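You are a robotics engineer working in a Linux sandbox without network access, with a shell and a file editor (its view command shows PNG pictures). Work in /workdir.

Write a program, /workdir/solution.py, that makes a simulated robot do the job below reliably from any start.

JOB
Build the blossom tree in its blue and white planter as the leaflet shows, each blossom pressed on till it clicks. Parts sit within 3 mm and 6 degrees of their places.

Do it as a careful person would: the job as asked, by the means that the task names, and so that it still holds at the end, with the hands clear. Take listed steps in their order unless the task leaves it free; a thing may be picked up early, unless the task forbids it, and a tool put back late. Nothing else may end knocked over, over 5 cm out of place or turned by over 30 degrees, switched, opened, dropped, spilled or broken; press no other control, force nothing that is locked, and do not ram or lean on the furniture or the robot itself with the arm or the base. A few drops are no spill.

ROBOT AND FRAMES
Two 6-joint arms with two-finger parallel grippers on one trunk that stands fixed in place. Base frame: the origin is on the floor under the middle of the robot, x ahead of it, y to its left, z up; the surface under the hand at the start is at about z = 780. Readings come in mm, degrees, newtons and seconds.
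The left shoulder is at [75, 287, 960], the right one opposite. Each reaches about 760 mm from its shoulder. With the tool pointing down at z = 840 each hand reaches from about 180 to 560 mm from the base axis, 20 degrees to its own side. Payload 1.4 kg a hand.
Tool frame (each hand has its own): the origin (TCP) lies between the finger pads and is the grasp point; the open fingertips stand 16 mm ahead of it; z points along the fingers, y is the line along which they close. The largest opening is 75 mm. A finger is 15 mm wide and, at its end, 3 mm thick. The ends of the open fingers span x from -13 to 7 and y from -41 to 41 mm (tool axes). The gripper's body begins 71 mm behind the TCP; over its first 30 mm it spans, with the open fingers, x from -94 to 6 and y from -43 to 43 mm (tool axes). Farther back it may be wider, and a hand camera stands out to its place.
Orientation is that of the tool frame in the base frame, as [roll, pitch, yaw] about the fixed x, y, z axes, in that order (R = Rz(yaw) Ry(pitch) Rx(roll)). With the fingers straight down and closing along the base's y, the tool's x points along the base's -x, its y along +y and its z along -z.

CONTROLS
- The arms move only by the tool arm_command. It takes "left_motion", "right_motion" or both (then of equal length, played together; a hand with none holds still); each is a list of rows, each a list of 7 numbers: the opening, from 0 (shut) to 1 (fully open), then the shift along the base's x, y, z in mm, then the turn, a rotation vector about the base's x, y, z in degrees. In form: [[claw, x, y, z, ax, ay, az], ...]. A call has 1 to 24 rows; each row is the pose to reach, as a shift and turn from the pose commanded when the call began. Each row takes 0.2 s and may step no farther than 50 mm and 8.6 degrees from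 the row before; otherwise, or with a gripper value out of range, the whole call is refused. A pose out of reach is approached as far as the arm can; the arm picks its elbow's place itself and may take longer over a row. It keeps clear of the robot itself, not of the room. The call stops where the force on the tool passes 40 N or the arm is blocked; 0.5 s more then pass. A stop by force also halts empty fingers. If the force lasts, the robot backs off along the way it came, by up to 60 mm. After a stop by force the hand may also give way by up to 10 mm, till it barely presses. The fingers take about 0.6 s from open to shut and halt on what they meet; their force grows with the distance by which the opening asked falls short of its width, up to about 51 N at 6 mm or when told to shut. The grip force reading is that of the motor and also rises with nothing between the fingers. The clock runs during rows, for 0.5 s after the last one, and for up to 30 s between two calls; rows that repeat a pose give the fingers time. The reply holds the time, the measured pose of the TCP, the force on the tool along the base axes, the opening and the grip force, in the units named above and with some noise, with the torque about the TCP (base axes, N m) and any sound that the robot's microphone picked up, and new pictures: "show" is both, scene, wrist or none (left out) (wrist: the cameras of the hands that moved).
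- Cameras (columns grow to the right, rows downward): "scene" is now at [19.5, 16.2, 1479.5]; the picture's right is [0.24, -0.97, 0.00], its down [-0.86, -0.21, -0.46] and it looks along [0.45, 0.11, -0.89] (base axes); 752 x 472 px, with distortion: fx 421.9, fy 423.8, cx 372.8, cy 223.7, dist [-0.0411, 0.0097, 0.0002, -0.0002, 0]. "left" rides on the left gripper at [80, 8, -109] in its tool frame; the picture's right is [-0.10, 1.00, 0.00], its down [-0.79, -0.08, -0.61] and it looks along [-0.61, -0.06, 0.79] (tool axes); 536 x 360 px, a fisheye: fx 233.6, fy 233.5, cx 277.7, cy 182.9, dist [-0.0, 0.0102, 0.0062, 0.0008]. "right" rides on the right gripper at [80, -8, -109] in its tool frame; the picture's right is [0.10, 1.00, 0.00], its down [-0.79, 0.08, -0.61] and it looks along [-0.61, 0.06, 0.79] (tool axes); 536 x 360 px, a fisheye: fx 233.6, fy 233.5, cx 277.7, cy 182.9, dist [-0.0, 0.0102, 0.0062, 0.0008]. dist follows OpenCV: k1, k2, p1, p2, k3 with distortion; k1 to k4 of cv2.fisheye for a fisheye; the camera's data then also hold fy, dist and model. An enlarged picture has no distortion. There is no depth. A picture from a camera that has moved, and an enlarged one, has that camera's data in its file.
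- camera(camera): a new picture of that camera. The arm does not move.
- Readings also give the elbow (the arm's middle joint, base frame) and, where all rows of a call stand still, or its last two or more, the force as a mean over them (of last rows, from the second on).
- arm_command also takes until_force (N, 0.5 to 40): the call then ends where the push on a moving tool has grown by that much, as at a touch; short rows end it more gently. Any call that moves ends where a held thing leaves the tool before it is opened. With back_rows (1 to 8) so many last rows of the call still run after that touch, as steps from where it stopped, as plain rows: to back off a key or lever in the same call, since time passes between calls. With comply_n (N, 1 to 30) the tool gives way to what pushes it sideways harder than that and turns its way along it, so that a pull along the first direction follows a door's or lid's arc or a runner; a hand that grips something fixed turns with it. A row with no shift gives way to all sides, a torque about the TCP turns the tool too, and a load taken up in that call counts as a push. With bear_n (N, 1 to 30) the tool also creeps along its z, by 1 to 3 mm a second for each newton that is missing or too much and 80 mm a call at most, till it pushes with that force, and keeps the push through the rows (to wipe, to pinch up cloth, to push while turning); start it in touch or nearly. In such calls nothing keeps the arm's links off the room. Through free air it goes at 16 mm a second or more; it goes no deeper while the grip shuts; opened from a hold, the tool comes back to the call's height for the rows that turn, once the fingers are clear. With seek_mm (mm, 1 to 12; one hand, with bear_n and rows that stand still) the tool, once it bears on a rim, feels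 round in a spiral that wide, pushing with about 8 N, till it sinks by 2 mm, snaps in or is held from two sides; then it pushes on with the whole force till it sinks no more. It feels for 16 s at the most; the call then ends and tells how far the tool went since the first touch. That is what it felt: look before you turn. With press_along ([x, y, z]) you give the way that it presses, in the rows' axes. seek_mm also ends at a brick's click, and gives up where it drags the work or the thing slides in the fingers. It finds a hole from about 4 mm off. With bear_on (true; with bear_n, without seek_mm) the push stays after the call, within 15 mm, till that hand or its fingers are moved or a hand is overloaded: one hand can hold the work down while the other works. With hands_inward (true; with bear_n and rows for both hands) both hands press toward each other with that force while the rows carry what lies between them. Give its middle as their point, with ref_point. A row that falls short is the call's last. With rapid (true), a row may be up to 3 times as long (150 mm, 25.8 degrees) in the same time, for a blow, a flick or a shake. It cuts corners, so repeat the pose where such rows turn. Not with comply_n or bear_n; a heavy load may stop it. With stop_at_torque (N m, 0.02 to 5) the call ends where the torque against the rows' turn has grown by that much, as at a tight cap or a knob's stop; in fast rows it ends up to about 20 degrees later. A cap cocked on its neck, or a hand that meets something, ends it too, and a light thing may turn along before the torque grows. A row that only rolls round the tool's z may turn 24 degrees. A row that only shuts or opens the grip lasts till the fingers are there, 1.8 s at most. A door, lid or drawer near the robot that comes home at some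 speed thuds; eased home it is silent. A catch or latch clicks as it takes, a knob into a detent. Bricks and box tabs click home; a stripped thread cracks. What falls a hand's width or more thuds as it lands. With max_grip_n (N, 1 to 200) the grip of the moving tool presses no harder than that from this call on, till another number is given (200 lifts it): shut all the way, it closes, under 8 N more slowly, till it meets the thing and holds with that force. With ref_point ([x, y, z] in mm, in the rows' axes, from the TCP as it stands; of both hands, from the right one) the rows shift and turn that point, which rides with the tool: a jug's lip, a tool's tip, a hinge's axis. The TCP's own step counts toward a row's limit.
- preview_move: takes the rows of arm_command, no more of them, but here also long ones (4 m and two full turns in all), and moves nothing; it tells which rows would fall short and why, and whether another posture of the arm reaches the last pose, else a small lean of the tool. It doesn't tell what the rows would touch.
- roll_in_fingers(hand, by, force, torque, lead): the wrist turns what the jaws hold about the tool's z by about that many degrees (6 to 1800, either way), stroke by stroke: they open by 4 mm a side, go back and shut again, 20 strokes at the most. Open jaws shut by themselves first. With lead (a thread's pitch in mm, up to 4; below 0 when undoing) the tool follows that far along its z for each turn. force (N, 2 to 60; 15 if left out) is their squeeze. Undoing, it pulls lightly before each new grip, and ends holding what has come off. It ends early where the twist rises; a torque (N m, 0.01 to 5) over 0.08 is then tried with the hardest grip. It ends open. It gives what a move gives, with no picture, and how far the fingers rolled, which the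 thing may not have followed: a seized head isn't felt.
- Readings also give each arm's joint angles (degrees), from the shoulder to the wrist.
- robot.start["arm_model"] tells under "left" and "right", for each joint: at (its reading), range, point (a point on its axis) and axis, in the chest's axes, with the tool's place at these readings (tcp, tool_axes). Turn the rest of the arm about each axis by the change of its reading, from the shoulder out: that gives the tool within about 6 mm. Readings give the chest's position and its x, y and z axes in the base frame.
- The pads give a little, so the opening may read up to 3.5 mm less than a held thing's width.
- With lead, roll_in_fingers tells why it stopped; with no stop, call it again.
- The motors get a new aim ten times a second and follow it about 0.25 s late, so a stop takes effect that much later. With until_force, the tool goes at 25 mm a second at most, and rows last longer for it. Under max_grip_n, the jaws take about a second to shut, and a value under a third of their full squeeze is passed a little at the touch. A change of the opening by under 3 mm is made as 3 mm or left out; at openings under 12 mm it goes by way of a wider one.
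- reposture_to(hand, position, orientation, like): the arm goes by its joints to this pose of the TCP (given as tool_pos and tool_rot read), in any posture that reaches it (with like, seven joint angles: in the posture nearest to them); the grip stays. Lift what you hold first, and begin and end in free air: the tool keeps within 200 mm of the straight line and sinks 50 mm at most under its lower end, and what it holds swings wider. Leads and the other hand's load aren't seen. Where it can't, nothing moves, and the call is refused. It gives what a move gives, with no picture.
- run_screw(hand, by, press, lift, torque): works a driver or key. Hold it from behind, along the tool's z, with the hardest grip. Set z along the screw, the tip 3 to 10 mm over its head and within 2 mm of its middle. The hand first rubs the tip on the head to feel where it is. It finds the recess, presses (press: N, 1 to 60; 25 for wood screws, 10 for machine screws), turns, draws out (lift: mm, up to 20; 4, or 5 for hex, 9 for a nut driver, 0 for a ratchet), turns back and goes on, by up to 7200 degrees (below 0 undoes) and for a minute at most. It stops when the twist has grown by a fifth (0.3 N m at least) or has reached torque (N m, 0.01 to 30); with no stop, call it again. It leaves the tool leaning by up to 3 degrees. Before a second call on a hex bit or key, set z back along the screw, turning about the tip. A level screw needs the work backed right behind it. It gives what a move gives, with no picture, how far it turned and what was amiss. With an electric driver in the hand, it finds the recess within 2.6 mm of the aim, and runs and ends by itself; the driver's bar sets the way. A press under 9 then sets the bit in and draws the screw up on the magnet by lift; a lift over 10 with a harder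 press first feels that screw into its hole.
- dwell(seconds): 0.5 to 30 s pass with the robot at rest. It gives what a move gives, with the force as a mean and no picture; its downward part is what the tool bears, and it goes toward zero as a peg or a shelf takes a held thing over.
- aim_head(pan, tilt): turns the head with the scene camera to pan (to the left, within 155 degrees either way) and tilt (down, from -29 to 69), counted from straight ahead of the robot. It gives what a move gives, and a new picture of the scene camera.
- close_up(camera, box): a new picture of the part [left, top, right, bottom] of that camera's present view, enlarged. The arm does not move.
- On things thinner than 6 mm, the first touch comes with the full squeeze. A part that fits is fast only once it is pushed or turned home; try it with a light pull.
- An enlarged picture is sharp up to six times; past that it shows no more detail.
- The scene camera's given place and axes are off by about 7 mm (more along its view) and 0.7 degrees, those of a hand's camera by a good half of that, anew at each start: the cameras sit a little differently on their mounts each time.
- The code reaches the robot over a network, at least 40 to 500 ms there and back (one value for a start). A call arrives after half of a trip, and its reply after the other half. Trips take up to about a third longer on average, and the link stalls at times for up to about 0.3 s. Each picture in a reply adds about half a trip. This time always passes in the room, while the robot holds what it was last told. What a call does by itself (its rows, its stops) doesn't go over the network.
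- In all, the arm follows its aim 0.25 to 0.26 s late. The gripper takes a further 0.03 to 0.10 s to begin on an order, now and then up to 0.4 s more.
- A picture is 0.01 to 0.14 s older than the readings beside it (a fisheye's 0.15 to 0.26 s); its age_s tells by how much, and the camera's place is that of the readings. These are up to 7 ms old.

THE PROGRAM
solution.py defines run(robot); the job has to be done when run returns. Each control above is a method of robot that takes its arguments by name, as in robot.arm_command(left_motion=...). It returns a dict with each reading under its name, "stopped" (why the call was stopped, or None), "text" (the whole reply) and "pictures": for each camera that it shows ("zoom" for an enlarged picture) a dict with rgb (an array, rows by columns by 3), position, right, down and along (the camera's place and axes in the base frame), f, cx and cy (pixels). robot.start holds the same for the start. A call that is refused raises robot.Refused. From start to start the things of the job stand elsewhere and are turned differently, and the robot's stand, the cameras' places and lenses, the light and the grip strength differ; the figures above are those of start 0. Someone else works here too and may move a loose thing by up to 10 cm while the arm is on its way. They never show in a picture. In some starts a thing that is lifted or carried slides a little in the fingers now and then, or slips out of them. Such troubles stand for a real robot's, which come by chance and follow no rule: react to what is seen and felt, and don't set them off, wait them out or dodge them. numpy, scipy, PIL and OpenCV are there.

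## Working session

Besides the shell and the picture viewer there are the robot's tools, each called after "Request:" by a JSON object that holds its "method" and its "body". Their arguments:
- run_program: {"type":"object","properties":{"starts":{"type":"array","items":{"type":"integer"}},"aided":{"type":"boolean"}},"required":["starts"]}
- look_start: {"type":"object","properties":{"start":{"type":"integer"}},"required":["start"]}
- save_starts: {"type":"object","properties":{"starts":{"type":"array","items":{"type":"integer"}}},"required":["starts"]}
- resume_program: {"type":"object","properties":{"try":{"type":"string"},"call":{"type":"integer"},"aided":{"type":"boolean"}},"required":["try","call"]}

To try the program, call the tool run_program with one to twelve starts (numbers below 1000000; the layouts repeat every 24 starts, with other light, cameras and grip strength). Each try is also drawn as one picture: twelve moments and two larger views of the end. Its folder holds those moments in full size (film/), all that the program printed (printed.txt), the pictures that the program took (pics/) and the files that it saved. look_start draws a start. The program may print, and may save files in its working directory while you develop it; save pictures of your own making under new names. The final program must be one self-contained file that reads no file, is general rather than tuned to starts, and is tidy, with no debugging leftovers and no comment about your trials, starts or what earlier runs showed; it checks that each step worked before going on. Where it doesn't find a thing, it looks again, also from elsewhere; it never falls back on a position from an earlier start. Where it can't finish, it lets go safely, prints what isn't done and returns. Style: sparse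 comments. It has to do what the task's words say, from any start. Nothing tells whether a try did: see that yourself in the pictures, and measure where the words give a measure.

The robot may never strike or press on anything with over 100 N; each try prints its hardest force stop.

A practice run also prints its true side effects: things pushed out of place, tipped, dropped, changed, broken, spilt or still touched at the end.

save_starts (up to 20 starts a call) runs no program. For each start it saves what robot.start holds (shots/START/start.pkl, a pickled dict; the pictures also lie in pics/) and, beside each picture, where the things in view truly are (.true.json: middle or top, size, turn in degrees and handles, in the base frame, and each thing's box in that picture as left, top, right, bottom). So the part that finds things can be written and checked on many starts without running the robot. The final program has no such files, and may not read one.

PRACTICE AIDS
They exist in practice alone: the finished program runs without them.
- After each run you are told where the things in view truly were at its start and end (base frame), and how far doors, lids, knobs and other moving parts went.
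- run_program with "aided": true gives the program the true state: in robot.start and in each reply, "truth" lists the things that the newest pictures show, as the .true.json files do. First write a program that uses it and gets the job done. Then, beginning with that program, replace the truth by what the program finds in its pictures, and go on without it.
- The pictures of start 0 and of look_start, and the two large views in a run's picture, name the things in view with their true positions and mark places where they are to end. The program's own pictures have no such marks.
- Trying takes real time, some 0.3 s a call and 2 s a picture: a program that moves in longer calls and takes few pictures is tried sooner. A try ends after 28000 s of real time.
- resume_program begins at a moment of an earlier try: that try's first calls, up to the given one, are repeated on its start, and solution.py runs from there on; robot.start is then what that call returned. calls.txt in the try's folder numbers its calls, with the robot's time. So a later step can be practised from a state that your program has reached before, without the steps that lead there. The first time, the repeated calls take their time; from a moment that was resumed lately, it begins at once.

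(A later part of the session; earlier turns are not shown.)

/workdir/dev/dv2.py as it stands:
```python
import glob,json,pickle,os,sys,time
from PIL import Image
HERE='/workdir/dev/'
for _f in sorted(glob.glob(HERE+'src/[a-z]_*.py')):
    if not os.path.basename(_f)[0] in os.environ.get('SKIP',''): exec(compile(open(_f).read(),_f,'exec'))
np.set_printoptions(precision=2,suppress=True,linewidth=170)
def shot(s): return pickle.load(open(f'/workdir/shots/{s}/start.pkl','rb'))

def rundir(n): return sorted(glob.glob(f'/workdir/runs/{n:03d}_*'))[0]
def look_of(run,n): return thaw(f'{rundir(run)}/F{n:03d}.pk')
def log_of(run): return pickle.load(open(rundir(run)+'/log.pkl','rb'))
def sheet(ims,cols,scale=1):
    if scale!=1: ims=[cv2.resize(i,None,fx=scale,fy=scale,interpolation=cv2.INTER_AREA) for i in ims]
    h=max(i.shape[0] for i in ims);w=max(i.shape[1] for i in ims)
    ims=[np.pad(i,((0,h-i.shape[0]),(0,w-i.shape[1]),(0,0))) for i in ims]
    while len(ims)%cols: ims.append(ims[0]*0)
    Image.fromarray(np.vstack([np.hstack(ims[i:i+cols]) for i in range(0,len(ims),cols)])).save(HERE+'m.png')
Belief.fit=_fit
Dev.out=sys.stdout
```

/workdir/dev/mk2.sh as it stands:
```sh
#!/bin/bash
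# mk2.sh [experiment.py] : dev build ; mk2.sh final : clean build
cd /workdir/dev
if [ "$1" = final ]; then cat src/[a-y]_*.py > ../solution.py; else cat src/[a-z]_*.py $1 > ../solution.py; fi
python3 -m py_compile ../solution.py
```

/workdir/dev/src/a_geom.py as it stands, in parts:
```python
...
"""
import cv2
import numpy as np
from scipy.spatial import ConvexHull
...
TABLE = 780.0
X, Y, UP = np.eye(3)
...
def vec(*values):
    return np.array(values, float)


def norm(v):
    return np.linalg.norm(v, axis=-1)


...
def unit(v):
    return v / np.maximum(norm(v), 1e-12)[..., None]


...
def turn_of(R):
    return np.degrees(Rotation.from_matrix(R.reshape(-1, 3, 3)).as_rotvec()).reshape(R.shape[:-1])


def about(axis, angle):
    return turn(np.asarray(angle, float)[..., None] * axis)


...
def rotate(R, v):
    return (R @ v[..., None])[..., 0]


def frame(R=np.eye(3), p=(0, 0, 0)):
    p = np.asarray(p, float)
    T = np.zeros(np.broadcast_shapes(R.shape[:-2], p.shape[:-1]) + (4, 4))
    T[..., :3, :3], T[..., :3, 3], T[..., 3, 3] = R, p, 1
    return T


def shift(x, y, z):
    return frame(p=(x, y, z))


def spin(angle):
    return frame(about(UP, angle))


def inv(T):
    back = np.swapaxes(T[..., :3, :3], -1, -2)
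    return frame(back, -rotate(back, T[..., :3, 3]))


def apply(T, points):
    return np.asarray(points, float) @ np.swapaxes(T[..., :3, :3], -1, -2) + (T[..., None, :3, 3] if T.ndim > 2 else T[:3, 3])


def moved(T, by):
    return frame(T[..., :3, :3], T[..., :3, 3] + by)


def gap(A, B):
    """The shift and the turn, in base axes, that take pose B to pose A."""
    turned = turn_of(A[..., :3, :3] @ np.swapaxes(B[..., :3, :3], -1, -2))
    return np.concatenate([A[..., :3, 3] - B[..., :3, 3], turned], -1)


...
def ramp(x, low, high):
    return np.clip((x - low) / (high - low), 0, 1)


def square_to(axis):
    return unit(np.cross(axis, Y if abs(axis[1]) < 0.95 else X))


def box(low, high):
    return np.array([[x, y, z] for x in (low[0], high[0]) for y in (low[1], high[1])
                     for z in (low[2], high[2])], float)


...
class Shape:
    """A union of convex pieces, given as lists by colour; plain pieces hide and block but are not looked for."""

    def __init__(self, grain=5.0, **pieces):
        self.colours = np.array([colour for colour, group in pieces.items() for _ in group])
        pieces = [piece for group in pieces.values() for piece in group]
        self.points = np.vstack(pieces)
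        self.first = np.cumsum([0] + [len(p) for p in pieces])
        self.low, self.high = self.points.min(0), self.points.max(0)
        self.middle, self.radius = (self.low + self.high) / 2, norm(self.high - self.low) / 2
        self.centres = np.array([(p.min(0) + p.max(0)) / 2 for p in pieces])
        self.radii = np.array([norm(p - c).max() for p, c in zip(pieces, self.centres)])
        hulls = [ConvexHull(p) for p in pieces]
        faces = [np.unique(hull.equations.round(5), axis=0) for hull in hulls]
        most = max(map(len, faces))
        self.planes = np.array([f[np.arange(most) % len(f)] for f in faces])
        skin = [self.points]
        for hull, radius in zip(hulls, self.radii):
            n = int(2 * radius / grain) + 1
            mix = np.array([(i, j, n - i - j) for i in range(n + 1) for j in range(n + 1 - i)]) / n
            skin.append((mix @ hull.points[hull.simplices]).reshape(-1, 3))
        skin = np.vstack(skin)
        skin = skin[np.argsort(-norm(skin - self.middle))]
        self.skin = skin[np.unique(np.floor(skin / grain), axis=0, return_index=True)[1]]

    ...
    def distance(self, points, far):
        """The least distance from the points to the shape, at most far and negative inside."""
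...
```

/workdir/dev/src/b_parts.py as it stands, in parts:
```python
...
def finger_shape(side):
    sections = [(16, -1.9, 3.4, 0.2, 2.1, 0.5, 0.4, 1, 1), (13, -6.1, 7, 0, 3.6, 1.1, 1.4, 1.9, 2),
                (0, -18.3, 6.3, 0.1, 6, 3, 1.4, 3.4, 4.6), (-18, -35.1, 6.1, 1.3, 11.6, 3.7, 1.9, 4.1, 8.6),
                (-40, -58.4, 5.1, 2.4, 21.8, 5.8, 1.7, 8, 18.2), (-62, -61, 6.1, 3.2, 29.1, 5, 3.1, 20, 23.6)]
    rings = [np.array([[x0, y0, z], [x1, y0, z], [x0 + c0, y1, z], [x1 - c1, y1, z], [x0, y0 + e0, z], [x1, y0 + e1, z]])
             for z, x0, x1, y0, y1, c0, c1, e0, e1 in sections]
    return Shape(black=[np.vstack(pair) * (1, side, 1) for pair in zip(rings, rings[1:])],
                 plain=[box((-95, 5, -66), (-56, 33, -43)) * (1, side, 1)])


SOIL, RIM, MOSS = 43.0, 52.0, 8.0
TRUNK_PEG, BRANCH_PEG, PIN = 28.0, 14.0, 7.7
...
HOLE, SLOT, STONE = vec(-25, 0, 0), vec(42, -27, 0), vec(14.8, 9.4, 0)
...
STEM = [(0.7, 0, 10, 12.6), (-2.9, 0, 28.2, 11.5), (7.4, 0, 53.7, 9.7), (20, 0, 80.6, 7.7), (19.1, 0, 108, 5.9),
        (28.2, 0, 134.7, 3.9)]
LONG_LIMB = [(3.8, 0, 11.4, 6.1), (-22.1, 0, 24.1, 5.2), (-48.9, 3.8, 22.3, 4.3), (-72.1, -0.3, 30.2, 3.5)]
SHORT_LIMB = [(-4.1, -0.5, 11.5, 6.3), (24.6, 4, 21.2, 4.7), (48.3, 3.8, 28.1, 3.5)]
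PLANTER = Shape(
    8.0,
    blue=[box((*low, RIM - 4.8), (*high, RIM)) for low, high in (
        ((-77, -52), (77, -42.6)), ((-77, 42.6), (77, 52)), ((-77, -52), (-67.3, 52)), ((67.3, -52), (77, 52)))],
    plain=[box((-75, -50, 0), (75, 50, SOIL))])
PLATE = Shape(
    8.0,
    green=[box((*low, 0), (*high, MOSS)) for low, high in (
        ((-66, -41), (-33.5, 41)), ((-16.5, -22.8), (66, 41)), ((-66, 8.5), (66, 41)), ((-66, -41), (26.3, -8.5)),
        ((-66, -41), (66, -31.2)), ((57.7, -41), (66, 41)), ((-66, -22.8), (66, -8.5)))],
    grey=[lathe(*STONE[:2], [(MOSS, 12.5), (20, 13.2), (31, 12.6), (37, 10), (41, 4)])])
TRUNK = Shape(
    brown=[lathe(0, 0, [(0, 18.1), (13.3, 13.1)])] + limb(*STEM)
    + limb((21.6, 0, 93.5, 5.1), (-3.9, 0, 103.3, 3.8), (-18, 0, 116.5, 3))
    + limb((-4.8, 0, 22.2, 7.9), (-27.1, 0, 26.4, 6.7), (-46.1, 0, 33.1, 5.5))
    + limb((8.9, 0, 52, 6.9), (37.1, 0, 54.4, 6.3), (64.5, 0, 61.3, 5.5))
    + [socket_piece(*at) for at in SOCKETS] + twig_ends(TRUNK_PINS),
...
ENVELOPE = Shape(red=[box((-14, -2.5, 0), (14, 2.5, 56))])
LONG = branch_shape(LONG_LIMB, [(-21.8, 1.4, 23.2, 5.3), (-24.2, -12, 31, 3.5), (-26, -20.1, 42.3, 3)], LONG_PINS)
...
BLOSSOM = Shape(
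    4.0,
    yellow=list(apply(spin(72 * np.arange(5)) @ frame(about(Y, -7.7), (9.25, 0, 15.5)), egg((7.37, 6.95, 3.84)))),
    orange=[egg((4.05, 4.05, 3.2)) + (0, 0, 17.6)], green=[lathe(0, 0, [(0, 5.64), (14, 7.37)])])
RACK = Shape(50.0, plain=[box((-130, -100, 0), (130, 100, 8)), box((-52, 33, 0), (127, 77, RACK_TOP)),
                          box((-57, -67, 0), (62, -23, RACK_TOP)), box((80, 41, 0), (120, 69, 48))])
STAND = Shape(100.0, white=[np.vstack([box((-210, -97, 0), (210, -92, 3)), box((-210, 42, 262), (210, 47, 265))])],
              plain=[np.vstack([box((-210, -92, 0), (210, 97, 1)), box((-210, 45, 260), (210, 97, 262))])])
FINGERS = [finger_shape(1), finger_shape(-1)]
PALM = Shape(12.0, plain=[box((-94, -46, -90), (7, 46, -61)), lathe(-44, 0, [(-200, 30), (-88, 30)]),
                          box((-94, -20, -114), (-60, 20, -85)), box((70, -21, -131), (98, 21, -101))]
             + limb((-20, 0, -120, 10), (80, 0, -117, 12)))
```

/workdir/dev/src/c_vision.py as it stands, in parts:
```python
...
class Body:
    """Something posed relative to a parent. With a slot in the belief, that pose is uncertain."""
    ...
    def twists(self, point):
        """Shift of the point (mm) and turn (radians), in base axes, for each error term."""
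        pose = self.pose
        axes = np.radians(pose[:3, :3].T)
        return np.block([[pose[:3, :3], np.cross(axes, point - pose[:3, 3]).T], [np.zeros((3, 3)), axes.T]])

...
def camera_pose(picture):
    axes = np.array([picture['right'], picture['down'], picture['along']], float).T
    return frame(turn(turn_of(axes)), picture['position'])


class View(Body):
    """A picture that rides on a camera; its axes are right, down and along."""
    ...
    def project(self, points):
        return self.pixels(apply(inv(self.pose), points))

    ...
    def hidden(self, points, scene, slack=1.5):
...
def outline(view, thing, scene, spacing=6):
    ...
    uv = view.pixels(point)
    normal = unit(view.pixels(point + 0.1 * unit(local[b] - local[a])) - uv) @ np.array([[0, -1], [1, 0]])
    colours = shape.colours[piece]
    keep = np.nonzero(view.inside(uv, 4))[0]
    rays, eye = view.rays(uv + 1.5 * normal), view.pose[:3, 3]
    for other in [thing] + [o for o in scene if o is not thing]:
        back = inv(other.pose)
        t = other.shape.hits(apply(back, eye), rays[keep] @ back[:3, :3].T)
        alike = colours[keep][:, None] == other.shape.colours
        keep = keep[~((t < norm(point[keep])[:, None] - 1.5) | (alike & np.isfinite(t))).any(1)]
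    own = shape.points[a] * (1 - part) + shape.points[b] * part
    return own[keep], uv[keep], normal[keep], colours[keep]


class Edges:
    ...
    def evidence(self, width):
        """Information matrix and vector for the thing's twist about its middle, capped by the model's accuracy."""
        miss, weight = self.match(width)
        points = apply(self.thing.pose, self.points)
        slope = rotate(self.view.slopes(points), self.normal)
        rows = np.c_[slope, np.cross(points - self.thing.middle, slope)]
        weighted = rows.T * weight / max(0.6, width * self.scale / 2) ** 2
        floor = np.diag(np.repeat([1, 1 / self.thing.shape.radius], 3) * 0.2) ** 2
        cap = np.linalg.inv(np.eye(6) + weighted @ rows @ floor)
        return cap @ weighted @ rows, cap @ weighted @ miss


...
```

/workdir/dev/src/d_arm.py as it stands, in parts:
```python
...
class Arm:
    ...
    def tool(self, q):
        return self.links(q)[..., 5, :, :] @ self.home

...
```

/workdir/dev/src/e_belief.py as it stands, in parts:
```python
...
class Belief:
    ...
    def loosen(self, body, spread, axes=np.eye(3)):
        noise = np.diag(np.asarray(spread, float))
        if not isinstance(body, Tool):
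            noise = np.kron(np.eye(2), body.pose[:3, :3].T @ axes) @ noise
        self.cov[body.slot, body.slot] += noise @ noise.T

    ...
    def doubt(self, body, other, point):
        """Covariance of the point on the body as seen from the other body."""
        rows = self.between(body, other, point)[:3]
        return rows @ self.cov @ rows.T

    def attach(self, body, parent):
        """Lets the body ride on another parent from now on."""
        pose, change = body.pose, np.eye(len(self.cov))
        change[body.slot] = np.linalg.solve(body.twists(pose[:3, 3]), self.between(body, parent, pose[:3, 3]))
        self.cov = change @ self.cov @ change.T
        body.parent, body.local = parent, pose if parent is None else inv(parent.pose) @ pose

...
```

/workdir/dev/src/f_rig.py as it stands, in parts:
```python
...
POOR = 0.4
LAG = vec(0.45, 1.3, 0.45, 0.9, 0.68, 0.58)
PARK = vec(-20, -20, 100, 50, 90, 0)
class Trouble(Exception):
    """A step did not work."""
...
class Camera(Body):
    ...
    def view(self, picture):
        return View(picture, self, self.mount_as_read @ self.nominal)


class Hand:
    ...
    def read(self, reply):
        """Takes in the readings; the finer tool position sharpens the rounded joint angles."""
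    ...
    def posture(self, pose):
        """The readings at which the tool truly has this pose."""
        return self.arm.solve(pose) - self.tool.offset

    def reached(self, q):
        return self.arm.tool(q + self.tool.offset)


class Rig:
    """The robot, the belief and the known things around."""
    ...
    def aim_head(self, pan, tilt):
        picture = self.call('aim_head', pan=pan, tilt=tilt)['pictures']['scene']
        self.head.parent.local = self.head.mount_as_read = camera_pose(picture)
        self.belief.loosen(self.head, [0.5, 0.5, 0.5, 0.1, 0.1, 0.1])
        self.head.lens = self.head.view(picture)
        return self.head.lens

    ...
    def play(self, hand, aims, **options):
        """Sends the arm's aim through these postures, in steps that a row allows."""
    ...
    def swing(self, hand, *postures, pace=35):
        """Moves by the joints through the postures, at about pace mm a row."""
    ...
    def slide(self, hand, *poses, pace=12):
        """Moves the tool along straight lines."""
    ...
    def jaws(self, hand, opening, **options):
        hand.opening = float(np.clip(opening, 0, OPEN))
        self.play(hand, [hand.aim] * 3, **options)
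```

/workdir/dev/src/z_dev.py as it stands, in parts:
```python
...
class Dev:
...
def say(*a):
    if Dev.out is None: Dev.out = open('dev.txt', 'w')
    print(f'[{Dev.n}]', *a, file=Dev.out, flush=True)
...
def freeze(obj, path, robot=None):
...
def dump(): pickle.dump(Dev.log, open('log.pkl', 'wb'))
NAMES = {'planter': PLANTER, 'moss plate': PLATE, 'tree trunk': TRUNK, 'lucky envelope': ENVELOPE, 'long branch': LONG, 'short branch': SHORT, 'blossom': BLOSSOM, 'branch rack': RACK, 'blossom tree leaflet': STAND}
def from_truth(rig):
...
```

```bash
cd /workdir/dev; python3 - <<'EOF'
import re
def sub(f,a,b):
    s=open(f).read(); assert a in s,(f,a); open(f,'w').write(s.replace(a,b))
sub('src/a_geom.py',"def __init__(self, grain=5.0, **pieces):\n","def __init__(self, grain=5.0, accuracy=0.2, **pieces):\n        self.accuracy = accuracy\n")
sub('src/c_vision.py',"3) * 0.2) ** 2","3) * self.thing.shape.accuracy) ** 2")
sub('src/b_parts.py',"""    return Shape(black=[np.vstack(pair) * (1, side, 1) for pair in zip(rings, rings[1:])],
                 plain=[box((-95, 5, -66), (-56, 33, -43)) * (1, side, 1)])""","""    pieces = [np.vstack(pair) * (1, side, 1) for pair in zip(rings, rings[1:])]
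    return Shape(5.0, 0.6, black=pieces[:-1], plain=[pieces[-1], box((-96, 4, -66), (-55, 35, -41)) * (1, side, 1)])""")
sub('src/c_vision.py',"alike = colours[keep][:, None] == other.shape.colours","alike = (colours[keep][:, None] == other.shape.colours) | (other is thing and 'black' in colours)")
sub('src/f_rig.py',"LAG = vec(0.45, 1.3, 0.45, 0.9, 0.68, 0.58)","LAG = vec(0.45, 1.3, 0.8, 1.1, 0.65, 0.6)\nSTIFFNESS = vec(80, 80, 80, 10, 10, 10)")
EOF
cat > src/g_plan.py <<'EOF'


# ---------------------------------------------------------------- choosing grips and ways

HOVER = 65.0
CLUTTER = TABLE + 80


class Grip:
    """A tool pose in a part's frame, the part's width there and how much less good it is than the best."""

    def __init__(self, pose, width, cost):
        self.pose, self.width, self.cost = pose, width, cost


def gripper_points(opening):
    return np.vstack([FINGERS[0].skin + Y * opening / 2, FINGERS[1].skin - Y * opening / 2, PALM.skin])


def grips_across(point, axis, width, spins, tilts, cost=0.0, depth=6.0):
    """Grips whose jaws close square to the axis; at tilt 0 the fingers point against it."""
    axis = unit(vec(*axis))
    grips = []
    for closing in about(axis, spins) @ square_to(axis):
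        for pointing in about(closing, tilts) @ -axis:
            pose = frame(np.stack([np.cross(closing, pointing), closing, pointing], 1), point)
            grips.append(Grip(pose @ shift(2, 0, -depth), width, cost))
    return grips


def grips_on_limb(nodes, index, part, spins, tilts, cost=0.0):
    a, b = np.array(nodes[index]), np.array(nodes[index + 1])
    node = a + part * (b - a)
    return grips_across(node[:3], (b - a)[:3], 2 * node[3], spins, tilts, cost)


@functools.cache
def grips_of(shape):
    """The grips on a part in which the jaws touch nothing else of it."""
    round_about, steep, square = np.arange(0, 360, 15), np.arange(-70, 71, 10), np.r_[-140:-39:10, 40:141:10]
    if shape is PLATE:
        grips = grips_across(STONE + 24 * UP, UP, 26, round_about, steep)
    elif shape is TRUNK:
        grips = (grips_on_limb(STEM, 3, 0.6, [90, 270], np.arange(-90, 91, 10), 0.2)
                 + grips_on_limb(STEM, 2, 0.55, round_about, np.arange(-90, 91, 10))
                 + grips_on_limb(STEM, 1, 0.5, round_about, np.arange(-90, 91, 10)))
    elif shape is ENVELOPE:
        grips = (grips_across((0, 0, 46), UP, 5, [90, 270], steep)
                 + grips_across((0, 0, 47), UP, 28, [0, 180], steep, 0.1))
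    elif shape is BLOSSOM:
        grips = grips_across((0, 0, 15.5), UP, 31, np.arange(0, 360, 36), np.arange(-60, 61, 5), depth=8)
    else:
        nodes = LONG_LIMB if shape is LONG else SHORT_LIMB
        grips = (grips_across((0, 0, 9), UP, 14.5, round_about, steep, depth=10)
                 + grips_on_limb(nodes, 0, 0.4 if shape is LONG else 0.7, round_about, square))
    return [g for g in grips if shape.distance(apply(g.pose, gripper_points(g.width + 6)), 5) > 1.0]


def strain(hand, poses):
    """How awkward it is to hold the tool at these poses; inf where it cannot be done."""
    q = hand.posture(poses)
    room = hand.arm.room(q)
    sight = np.degrees(np.arcsin(rotate(poses[..., :3, :3], unit(hand.camera.nominal[:3, 3]))[..., 2]))
    cost = ramp(room, 16, 3) + ramp(sight, 30, 0) + ramp(sight, 32, 100) + ((q[..., 4] - 90) / 70) ** 2 + (q[..., 5] / 200) ** 2
    return np.where(room > 3, cost, np.inf)


def backed(pose, distance):
    return pose @ shift(0, 0, -distance)


class Plan:
    def __init__(self, hand, grip, opening, target):
        self.hand, self.grip, self.opening, self.target = hand, grip, opening, target


class Planner:
    def __init__(self, rig):
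        self.rig = rig

    def swept(self, hand, q, opening, load=None):
        """Points of the gripper, and of its load (shape, pose in the hand), at each posture."""
        points = gripper_points(opening)
        if load:
            points = np.vstack([points, apply(load[1], load[0].skin)])
        return apply(hand.reached(q), points)

    def clearance(self, hand, q, points, obstacles, far):
        links = hand.arm.links(q)
        limbs = [apply(links[:, i + 1], body.shape.skin).reshape(-1, 3) for i, body in enumerate(hand.limbs)]
        points = np.vstack([points.reshape(-1, 3)] + limbs)
        for body in obstacles:
            near = points[norm(points - body.middle) < body.shape.radius + max(far, 0)]
            far = body.shape.distance(apply(inv(body.pose), near), far)
        return far

    def crowding(self, hand, pose, lift, opening, obstacles):
        """How tight it is for the gripper to come to the pose and to rise from it; inf where it would touch."""
        q = hand.posture(np.array([pose, backed(pose, 15), backed(pose, 35), moved(pose, lift * UP)]))
        points = self.swept(hand, q, opening)
        fingers, palm = points[..., :-len(PALM.skin), 2].min(), points[..., -len(PALM.skin):, 2].min()
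        if fingers < TABLE + 1.5 or palm < TABLE + 18:
            return np.inf
        free = self.clearance(hand, q, points, obstacles, 14)
        return np.inf if free < 2 else 1.5 * ramp(free, 14, 2) ** 2 + 0.4 * ramp(palm, CLUTTER, TABLE + 18)

    def choose(self, part, targets, depth, hands=None):
        """The best hand and grip that take the part from where it is to one of the target poses, or None."""
        grips, options = grips_of(part.shape), []
        poses = np.array([g.pose for g in grips])
        lift = depth + 25

        def effort(hand, at):
            near = np.isfinite(strain(hand, backed(at, 40))) & np.isfinite(strain(hand, moved(at, lift * UP)))
            return np.where(near, strain(hand, at), np.inf)

        for hand in hands or self.rig.hands:
            cost = effort(hand, part.pose @ poses) + [g.cost for g in grips]
            usable = np.nonzero(np.isfinite(cost))[0]
            if len(usable):
                cost = cost[usable] + effort(hand, targets[:, None] @ poses[usable])
                options += [(cost[t, g], hand, grips[usable[g]], t) for t, g in np.argwhere(np.isfinite(cost))]
        others = [thing for thing in self.rig.things if thing is not part]
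        there = [Body(target, shape=part.shape) for target in targets]
        best, plan, taking = np.inf, None, {}
        for cost, hand, grip, t in sorted(options, key=lambda option: option[0])[:3000]:
            if cost >= best:
                break
            opening = grip.width + 18
            if (hand, grip) not in taking:
                taking[hand, grip] = self.crowding(hand, part.pose @ grip.pose, lift, opening, others)
                wide = apply(grip.pose @ shift(0, 0, -vec(0, 12, 30)[:, None].T) if False else grip.pose, gripper_points(opening))
            cost += taking[hand, grip]
            if cost < best:
                cost += self.crowding(hand, targets[t] @ grip.pose, lift, grip.width + 12, others)
            if cost < best:
                best, plan = cost, Plan(hand, grip, opening, t)
        if plan:
            plan.cost = best
        return plan

    def route(self, hand, goal):
        """Postures that lead to the goal, clear of the known things and above the unknown ones."""
        held = hand.held
        load = held and (held.shape, held.local)
        obstacles = [t for t in self.rig.things if t is not held]
        obstacles += [body for other in self.rig.hands if other is not hand for body in other.bodies]
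        opening = max(hand.width, hand.opening)
        ends = np.array([hand.q, goal])
        places = hand.reached(ends)[:, :3, 3]
        tight = [self.clearance(hand, q[None], self.swept(hand, q[None], opening, load), obstacles, 25) for q in ends]
        chance = np.random.default_rng(0)

        def clear(a, b):
            q = np.linspace(a, b, int(np.abs(b - a).max() / 2.5) + 2)[1:]
            away = norm(hand.reached(q)[:, None, :3, 3] - places)
            need = np.minimum((0.6 * np.array(tight) + 0.1 * away).min(1), 20)
            points = self.swept(hand, q, opening, load)
            if (points[..., 2].min(1) < np.minimum(CLUTTER, TABLE + away.min(1) * 0.8)).any():
                return False
            return all(self.clearance(hand, q[i:i + 3], points[i:i + 3], obstacles, 20) >= need[i:i + 3].min()
                       for i in range(0, len(q), 3))

        for attempt in range(150):
            rise = np.minimum(chance.uniform(0.5, 1.5, (2, 1)) * 2 * attempt, 35) * vec(0, -1, 0.2, 0.4, 0, 0)
            vias = ends + rise + chance.normal(0, min(attempt / 3, 15), (2, 6)) * (attempt > 8)
            way = [hand.q, *vias[:2 * (attempt > 0)], goal]
            if (attempt == 0 or hand.arm.room(vias).min() > 0) and all(map(clear, way, way[1:])):
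                return way[1:]
        raise Trouble(f'there is no free way for the {hand.side} arm')
EOF
python3 - <<'EOF'
s=open('/workdir/dev/src/g_plan.py').read()
i=s.index("                wide = apply("); j=s.index("\n",i)+1; s=s[:i]+s[j:]
s=s.replace("        there = [Body(target, shape=part.shape) for target in targets]\n","")
s=s.replace("    return [g for g in grips if shape.distance(apply(g.pose, gripper_points(g.width + 6)), 5) > 1.0]",
"""    way_in = np.array([backed(np.eye(4), distance) for distance in (0, 10, 20, 35)])
    return [g for g in grips if shape.distance(apply(g.pose, gripper_points(g.width + 6)), 5) > 1
            and shape.distance(apply(g.pose @ way_in, gripper_points(g.width + GAPE)).reshape(-1, 3), 5) > 3]""")
s=s.replace("HOVER = 65.0\n","HOVER = 65.0\nGAPE = 16.0\n").replace("grip.width + 18","grip.width + GAPE")
open('/workdir/dev/src/g_plan.py','w').write(s)
s=open('/workdir/dev/src/a_geom.py').read().replace("import cv2\n","import functools\n\nimport cv2\n"); open('/workdir/dev/src/a_geom.py','w').write(s)
EOF
cat > u3.py <<'EOF'
from dv2 import *
import collections
for n,s in NAMES.items():
    if s in (PLANTER,RACK,STAND): continue
    t=time.time(); g=grips_of(s); print(n,len(g),collections.Counter(round(x.width,1) for x in g),round(time.time()-t,1))
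EOF
python3 u3.py
```

```text
moss plate 302 Counter({26: 302}) 0.3
tree trunk 116 Counter({np.float64(21.2): 45, np.float64(13.2): 36, np.float64(17.2): 35}) 0.6
lucky envelope 60 Counter({5: 30, 28: 30}) 0.0
long branch 87 Counter({14.5: 53, np.float64(11.5): 34}) 0.3
short branch 81 Counter({np.float64(10.4): 79, 14.5: 2}) 0.3
blossom 250 Counter({31: 250}) 0.1
```

```bash
cd /workdir/dev; cat > src/i_job.py <<'EOF'


# ---------------------------------------------------------------- the job

class Seat:
    """A place on a base part, and how deep the part that goes there is sunk into it."""

    def __init__(self, base, at, depth, mouth):
        self.base, self.local, self.depth, self.mouth = base, frame(p=at), depth, vec(0, 0, mouth)

    @property
    def pose(self):
        return self.base.pose @ self.local


class Job:
    def __init__(self, robot):
        self.rig = Rig(robot)
        self.belief, self.planner = self.rig.belief, Planner(self.rig)

    def travel(self, hand, q):
        self.rig.swing(hand, *self.planner.route(hand, q))

    def watch(self, hand, point, radius):
        """Looks at what lies around the point, also with the head where the arm leaves it a view."""
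        rig = self.rig
        things = [t for t in rig.things if t.slot and norm(t.middle - point) < 1.5 * radius + t.shape.radius]
        spots = np.vstack([apply(t.pose, t.shape.skin[::8]) for t in things])
        spots = spots[norm(spots - point) < 45]
        cameras = [hand.camera] + [rig.head] * int(len(spots) and rig.head.lens.hidden(spots, hand.bodies).mean() < 0.6)
        return rig.look(cameras, point, radius, things + ([] if hand.held else hand.fingers))

    def take(self, part, plan, lift):
        rig, hand = self.rig, plan.hand

        def grasp():
            return part.pose @ plan.grip.pose

        hand.opening = plan.opening
        self.travel(hand, hand.posture(backed(grasp(), HOVER)))
        self.watch(hand, part.middle, part.shape.radius + 50)
        rig.slide(hand, backed(grasp(), 22))
        self.watch(hand, part.middle, part.shape.radius + 30)
        rig.slide(hand, grasp(), pace=5)
        say('grasp err', gap(hand.pose, grasp()))
        rig.jaws(hand, 0, max_grip_n=30)
        say('width', hand.width, plan.grip.width)
        self.belief.attach(part, hand.tool)
        self.belief.loosen(part, [1.5, 1.5, 1, 3, 3, 3])
        hand.held = part
        self.watch(hand, part.middle, part.shape.radius + 25)
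        rig.slide(hand, moved(hand.pose, lift * UP), pace=6)
        say('lifted', hand.force, hand.width)
        self.belief.loosen(part, [0.7, 0.7, 0.7, 2, 2, 2])
        self.watch(hand, part.middle, part.shape.radius + 25)

    def put(self, hand, seat, yaw):
        rig, part = self.rig, hand.held

        def above(height):
            return moved(seat.pose @ spin(yaw), height * UP) @ inv(part.local)

        def miss():
            tip = apply(part.pose, -seat.depth * UP + seat.mouth)
            return tip - apply(seat.pose, seat.mouth)

        def look():
            return self.watch(hand, (part.middle + seat.pose[:3, 3]) / 2, max(part.shape.radius + 25, 60))

        self.travel(hand, hand.posture(above(seat.depth + 30)))
        self.belief.loosen(part, [0.3, 0.3, 0.3, 0.5, 0.5, 0.5])
        look()
        for _ in range(6):
            rig.slide(hand, above(seat.depth + 4), pace=4)
            a = miss()
            look()
            say('hover', a, miss(), gap(part.pose, seat.pose @ spin(yaw))[3:], np.sqrt(np.diag(self.belief.doubt(part, seat.base, seat.pose[:3, 3]))), hand.tool.errors[6:])
            if norm(miss()[:2]) < 1.0:
                break
            rig.slide(hand, above(seat.depth + 10), pace=4)
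        for height in np.linspace(seat.depth - 3, 0, 3):
            rig.slide(hand, above(height), pace=2)
            say('down', round(height, 1), gap(part.pose, seat.pose @ spin(yaw)), hand.force)
        look()
        say('seen', gap(part.pose, seat.pose @ spin(yaw)))
        q = hand.q
        for force in self.forces:
            rows = hand.arm.twists(q, seat.pose[:3, 3])[:3] / np.radians(1) / 1000
            lead = np.degrees(rows.T @ (-force * UP) / STIFFNESS)
            rig.heard = ''
            rig.play(hand, [q + lead + LAG * np.clip(lead, -1, 1) * 0.7] * 3)
            say('press', force, gap(part.pose, seat.pose @ spin(yaw)), hand.force, hand.q - q)
            if 'click' in rig.heard or gap(part.pose, seat.pose)[2] < -8:
                break
        rig.play(hand, [hand.q] * 3)
        self.belief.loosen(part, [0.7, 0.7, 0.7, 2, 2, 2])
        self.belief.loosen(seat.base, [0.5, 0.5, 0.3, 0.5, 0.5, 0.5])
        look()
        say('seen', gap(part.pose, seat.pose @ spin(yaw)))
        self.belief.attach(part, seat.base)
        hand.held = None
        rig.jaws(hand, hand.width + 14)
        rig.slide(hand, backed(hand.pose, 45))
        self.belief.loosen(part, [0.5, 0.5, 0.5, 1, 1, 1])
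        self.watch(hand, part.middle, part.shape.radius + 60)
        say('left', part.local[:3, 3], turn_of(part.local[:3, :3]))

    def fit_part(self, part, seat, lift=0):
        yaws = np.arange(0, 360, 12) if part.shape is BLOSSOM else np.zeros(1)
        plan = self.planner.choose(part, seat.pose @ spin(yaws), seat.depth)
        say('PLAN', part.name, plan.hand.side, plan.cost, plan.grip.width, plan.grip.pose[:3, 3], plan.grip.pose[:3, 2])
        for hand in self.rig.hands:
            if hand is not plan.hand and np.abs(hand.q - PARK).max() > 5:
                self.travel(hand, PARK)
        self.take(part, plan, lift + 25)
        self.put(plan.hand, seat, yaws[plan.target])
EOF
cat > x2.py <<'EOF'
def run(robot):
    try: main(robot)
    finally: dump()
def mark(job, *more):
    freeze((job, more), f'C{Dev.n:03d}.pk'); say('CHECKPOINT', Dev.n)
def main(robot):
    job = Job(robot); rig = job.rig
    for h in rig.hands:
        rig.swing(h, PARK)
        rig.look([h.camera], h.pose[:3, 3], 65, h.fingers)
    v = rig.aim_head(10, 60); T = from_truth(rig)
    P, M, K, E, LB, SB = [T[n][0] for n in ('planter', 'moss plate', 'tree trunk', 'lucky envelope', 'long branch', 'short branch')]; B = T['blossom']
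    live = [t for t in rig.things if t.slot]
    rig.look([rig.head], (P.middle + M.middle) / 2, 130, live)
    rig.look([rig.head], np.mean([b.middle for b in B], 0), 130, live)
    rig.look([rig.head], np.mean([b.middle for b in (K, E, LB, SB)], 0), 130, live)
    job.forces = [3, 6, 10, 15]
    job.fit_part(M, Seat(P, SOIL * UP, RIM - SOIL, RIM - SOIL)); mark(job, T)
    job.forces = [3, 6, 10, 15, 20, 25]
    job.fit_part(K, Seat(P, HOLE + (SOIL + MOSS) * UP, TRUNK_PEG, 0), TRUNK_PEG); mark(job, T)
EOF
./mk2.sh x2.py
```

```text
(no output)
```

Request:
{"method": "run_program", "body": {"starts": [1], "aided": true}}

```text
start 1: the program crashed; ended at 67 s after 40 calls; force stops 0; side effects: none; picture: runs/018_start1/film.png
truly, at the start (base frame, mm): planter middle [525.0, 1.0, 806.0], turned -96.0 degrees; moss plate middle [379.0, 59.0, 801.0], turned -73.0 degrees; tree trunk middle [499.0, 330.0, 878.0], turned -102.0 degrees; lucky envelope middle [477.0, 221.0, 846.0], turned -102.0 degrees; long branch middle [404.0, 406.0, 837.0], turned -102.0 degrees; short branch middle [373.0, 284.0, 831.0], turned -102.0 degrees; blossom middle [386.0, -87.0, 790.0], turned 91.0 degrees; blossom middle [406.0, -296.0, 798.0], turned 59.0 degrees; blossom middle [332.0, -315.0, 790.0], turned -179.0 degrees; blossom middle [495.0, -147.0, 790.0], turned 35.0 degrees; blossom middle [361.0, -141.0, 790.0], turned 99.0 degrees; blossom middle [513.0, -257.0, 798.0], turned 177.0 degrees; branch rack middle [443.0, 330.0, 804.0], turned -102.0 degrees; blossom board middle [461.0, -251.0, 786.0], turned -90.0 degrees; parcel middle [645.0, 60.0, 805.0], turned -90.0 degrees; parcel middle [645.0, -80.0, 810.0], turned -90.0 degrees
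truly, at the end (base frame, mm): planter middle [525.0, 1.0, 806.0], turned -96.0 degrees; moss plate middle [410.0, 53.0, 801.0], turned -73.0 degrees; tree trunk middle [499.0, 330.0, 878.0], turned -102.0 degrees; lucky envelope middle [477.0, 221.0, 846.0], turned -102.0 degrees; long branch middle [404.0, 406.0, 837.0], turned -102.0 degrees; short branch middle [373.0, 284.0, 831.0], turned -102.0 degrees; blossom middle [386.0, -87.0, 790.0], turned 91.0 degrees; blossom middle [406.0, -296.0, 798.0], turned 59.0 degrees; blossom middle [332.0, -315.0, 790.0], turned -179.0 degrees; blossom middle [495.0, -147.0, 790.0], turned 35.0 degrees; blossom middle [361.0, -141.0, 790.0], turned 99.0 degrees; blossom middle [513.0, -257.0, 798.0], turned 177.0 degrees; parcel middle [645.0, -80.0, 810.0], turned -90.0 degrees; parcel middle [645.0, 60.0, 805.0], turned -90.0 degrees; parcel middle [645.0, -210.0, 815.0], turned -90.0 degrees; blossom board middle [461.0, -251.0, 786.0], turned -90.0 degrees
Traceback (most recent call last):
  File "solution.py", line 1271, in run
    try: main(robot)
         ~~~~^^^^^^^
  File "solution.py", line 1289, in main
    job.fit_part(K, Seat(P, HOLE + (SOIL + MOSS) * UP, TRUNK_PEG, 0), TRUNK_PEG); mark(job, T)
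    ~~~~~~~~~~~~^^^^^^^^^^^^^^^^^^^^^^^^^^^^^^^^^^^^^^^^^^^^^^^^^^^^^^^^^^^^^^^^
  File "solution.py", line 1173, in fit_part
    say('PLAN', part.name, plan.hand.side, plan.cost, plan.grip.width, plan.grip.pose[:3, 3], plan.grip.pose[:3, 2])
                           ^^^^^^^^^
AttributeError: 'NoneType' object has no attribute 'hand'
```

```bash
cd /workdir; cat runs/018*/dev.txt | cut -c1-200
```

```text
[2] look1 0.1s finger:1.00 finger:0.00
[4] look2 0.0s finger:0.63 finger:0.63
[6] look3 0.2s planter:0.97(4.3,0.5) moss plate:0.97(3.8,0.6) lucky envelope:1.00(2.8,0.6) blossom:1.00(3.4,0.3) blossom:0.91(5.2,0.2) blossom:0.97(3.2,0.4)
[7] look4 0.2s planter:0.96(1.2,0.2) blossom:1.00(1.0,0.1) blossom:0.90(3.6,0.2) blossom:0.92(1.7,0.2) blossom:0.91(0.9,0.1) blossom:0.97(1.0,0.1) blossom:0.93(4.2,0.6)
[8] look5 0.1s moss plate:1.00(0.8,0.1) tree trunk:0.99(1.8,0.9) lucky envelope:1.00(0.7,0.2) long branch:0.96(2.1,3.0) short branch:0.97(1.9,1.8)
[8] PLAN moss plate right 0.48138772655547596 26 [17.17  5.3  28.2 ] [-0.25  0.43 -0.87]
[11] look6 0.6s planter:0.96(1.7,0.2) moss plate:0.00(1.7,0.2) lucky envelope:1.00(1.1,0.2) short branch:0.90(0.9,0.2) blossom:0.00(2.1,0.2) finger:0.72 finger:0.49 blossom:1.00(2.3,0.2)
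[14] look7 0.3s planter:0.85(0.4,0.1) moss plate:0.00(0.7,0.1) lucky envelope:1.00(1.9,0.5) finger:0.54 finger:0.00 blossom:1.00(0.7,0.1)
[15] grasp err [-1.71  0.16  0.11 -0.1  -0.08 -0.18]
[16] width 0.0 26
[18] look8 0.2s planter:0.79(0.1,0.0) moss plate:0.00(3.3,0.3)
[19] lifted [ 0.  -0.5 -2.1] 0.0
[21] look9 0.2s planter:0.75(0.1,0.0) moss plate:0.00(0.4,0.0) blossom:1.00(0.2,0.0)
[24] look10 0.3s planter:0.98(2.2,0.2) moss plate:0.00(2.3,0.8) blossom:0.91(2.4,0.1)
[27] look11 0.3s planter:0.99(0.4,0.0) moss plate:0.00(0.2,0.1) blossom:0.91(0.4,0.0)
[27] hover [0.69 0.71 4.6 ] [ 0.58 -0.44  5.56] [ 0.05 -0.32 -0.12] [2.18 2.01 1.38] [ 0.27 -0.28 -0.04  0.52  0.22  0.55]
[28] down 6.0 [ 1.4  -0.05  6.85  0.09 -0.4  -0.14] [-0.4  0.6  1.5]
[29] down 3.0 [ 1.58 -0.1   3.73  0.09 -0.4  -0.16] [0.2 0.2 1.5]
[30] down 0.0 [-1.79  2.47 -0.07  0.05  0.07  0.4 ] [ 0.4 -0.1  1.7]
[32] look12 0.3s planter:0.99(0.1,0.0) moss plate:0.00(0.1,0.0) blossom:0.92(0.1,0.0)
[32] seen [-0.5  -0.91 -0.24 -0.12  0.15 -0.01]
[33] press 3 [-6.29 -4.48 -8.75 -0.86  1.55 -0.07] [0.4 0.3 3.9] [-0.03  0.46  0.59  0.56 -0.09  0.1 ]
[36] look13 0.3s planter:0.94(0.3,0.0) moss plate:0.00(0.0,0.0) blossom:0.92(0.2,0.0)
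[36] seen [-6.04 -4.37 -7.88 -0.88  1.46 -0.04]
[40] look14 0.5s planter:0.99(0.2,0.1) moss plate:0.00(0.2,0.0) lucky envelope:0.85(1.0,0.7) blossom:0.89(0.1,0.0) finger:0.85 finger:0.43
[40] left [ 5.08 -5.78 35.18] [-1.35 -1.07 -0.05]
[40] CHECKPOINT 40
```

```bash
cd /workdir/dev; cat >> dv2.py <<'EOF'
def true_of(s):
    th={}
    for c in ['scene','left','right']:
        for t in json.load(open(f'/workdir/shots/{s}/pics/000_{c}.true.json'))['things']: th[t['name'],tuple(t['centre'])]=t
    return list(th.values())
def wire(im,v,b,col=(255,0,255)):
    for a,c in zip(b.shape.first,b.shape.first[1:]):
        P=apply(b.pose,b.shape.points[a:c]); 
        for i,j in {tuple(sorted((s[k],s[k-1]))) for s in ConvexHull(P).simplices for k in range(3)}:
            cv2.polylines(im,[v.project(np.linspace(P[i],P[j],12)).astype(np.int32)],False,col,1)
    return im
EOF
cat > u4.py <<'EOF'
from dv2 import *
ims=[]
for s in (0,11,10,2):
    S=shot(s); p=S['pictures']['scene']; v=View(p,Body(camera_pose(p)),camera_pose(p))
    t=[t for t in true_of(s) if 'leaflet' in t['name']][0]
    b=Body(frame(about(UP,t['yaw']),(*t['centre'][:2],780)),None,STAND)
    im=np.ascontiguousarray(p['rgb']).copy()
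    for P in ([-210,-97,0],[-210,47,265],[-210,97,0],[-210,97,265],[0,-97,0],[0,47,265]): cv2.circle(im,tuple(v.project(apply(b.pose,P)).astype(int)),3,(255,0,255),-1)
    ims.append(im[60:,400:])
sheet(ims,4)
EOF
python3 u4.py
```

```text
(no output)
```

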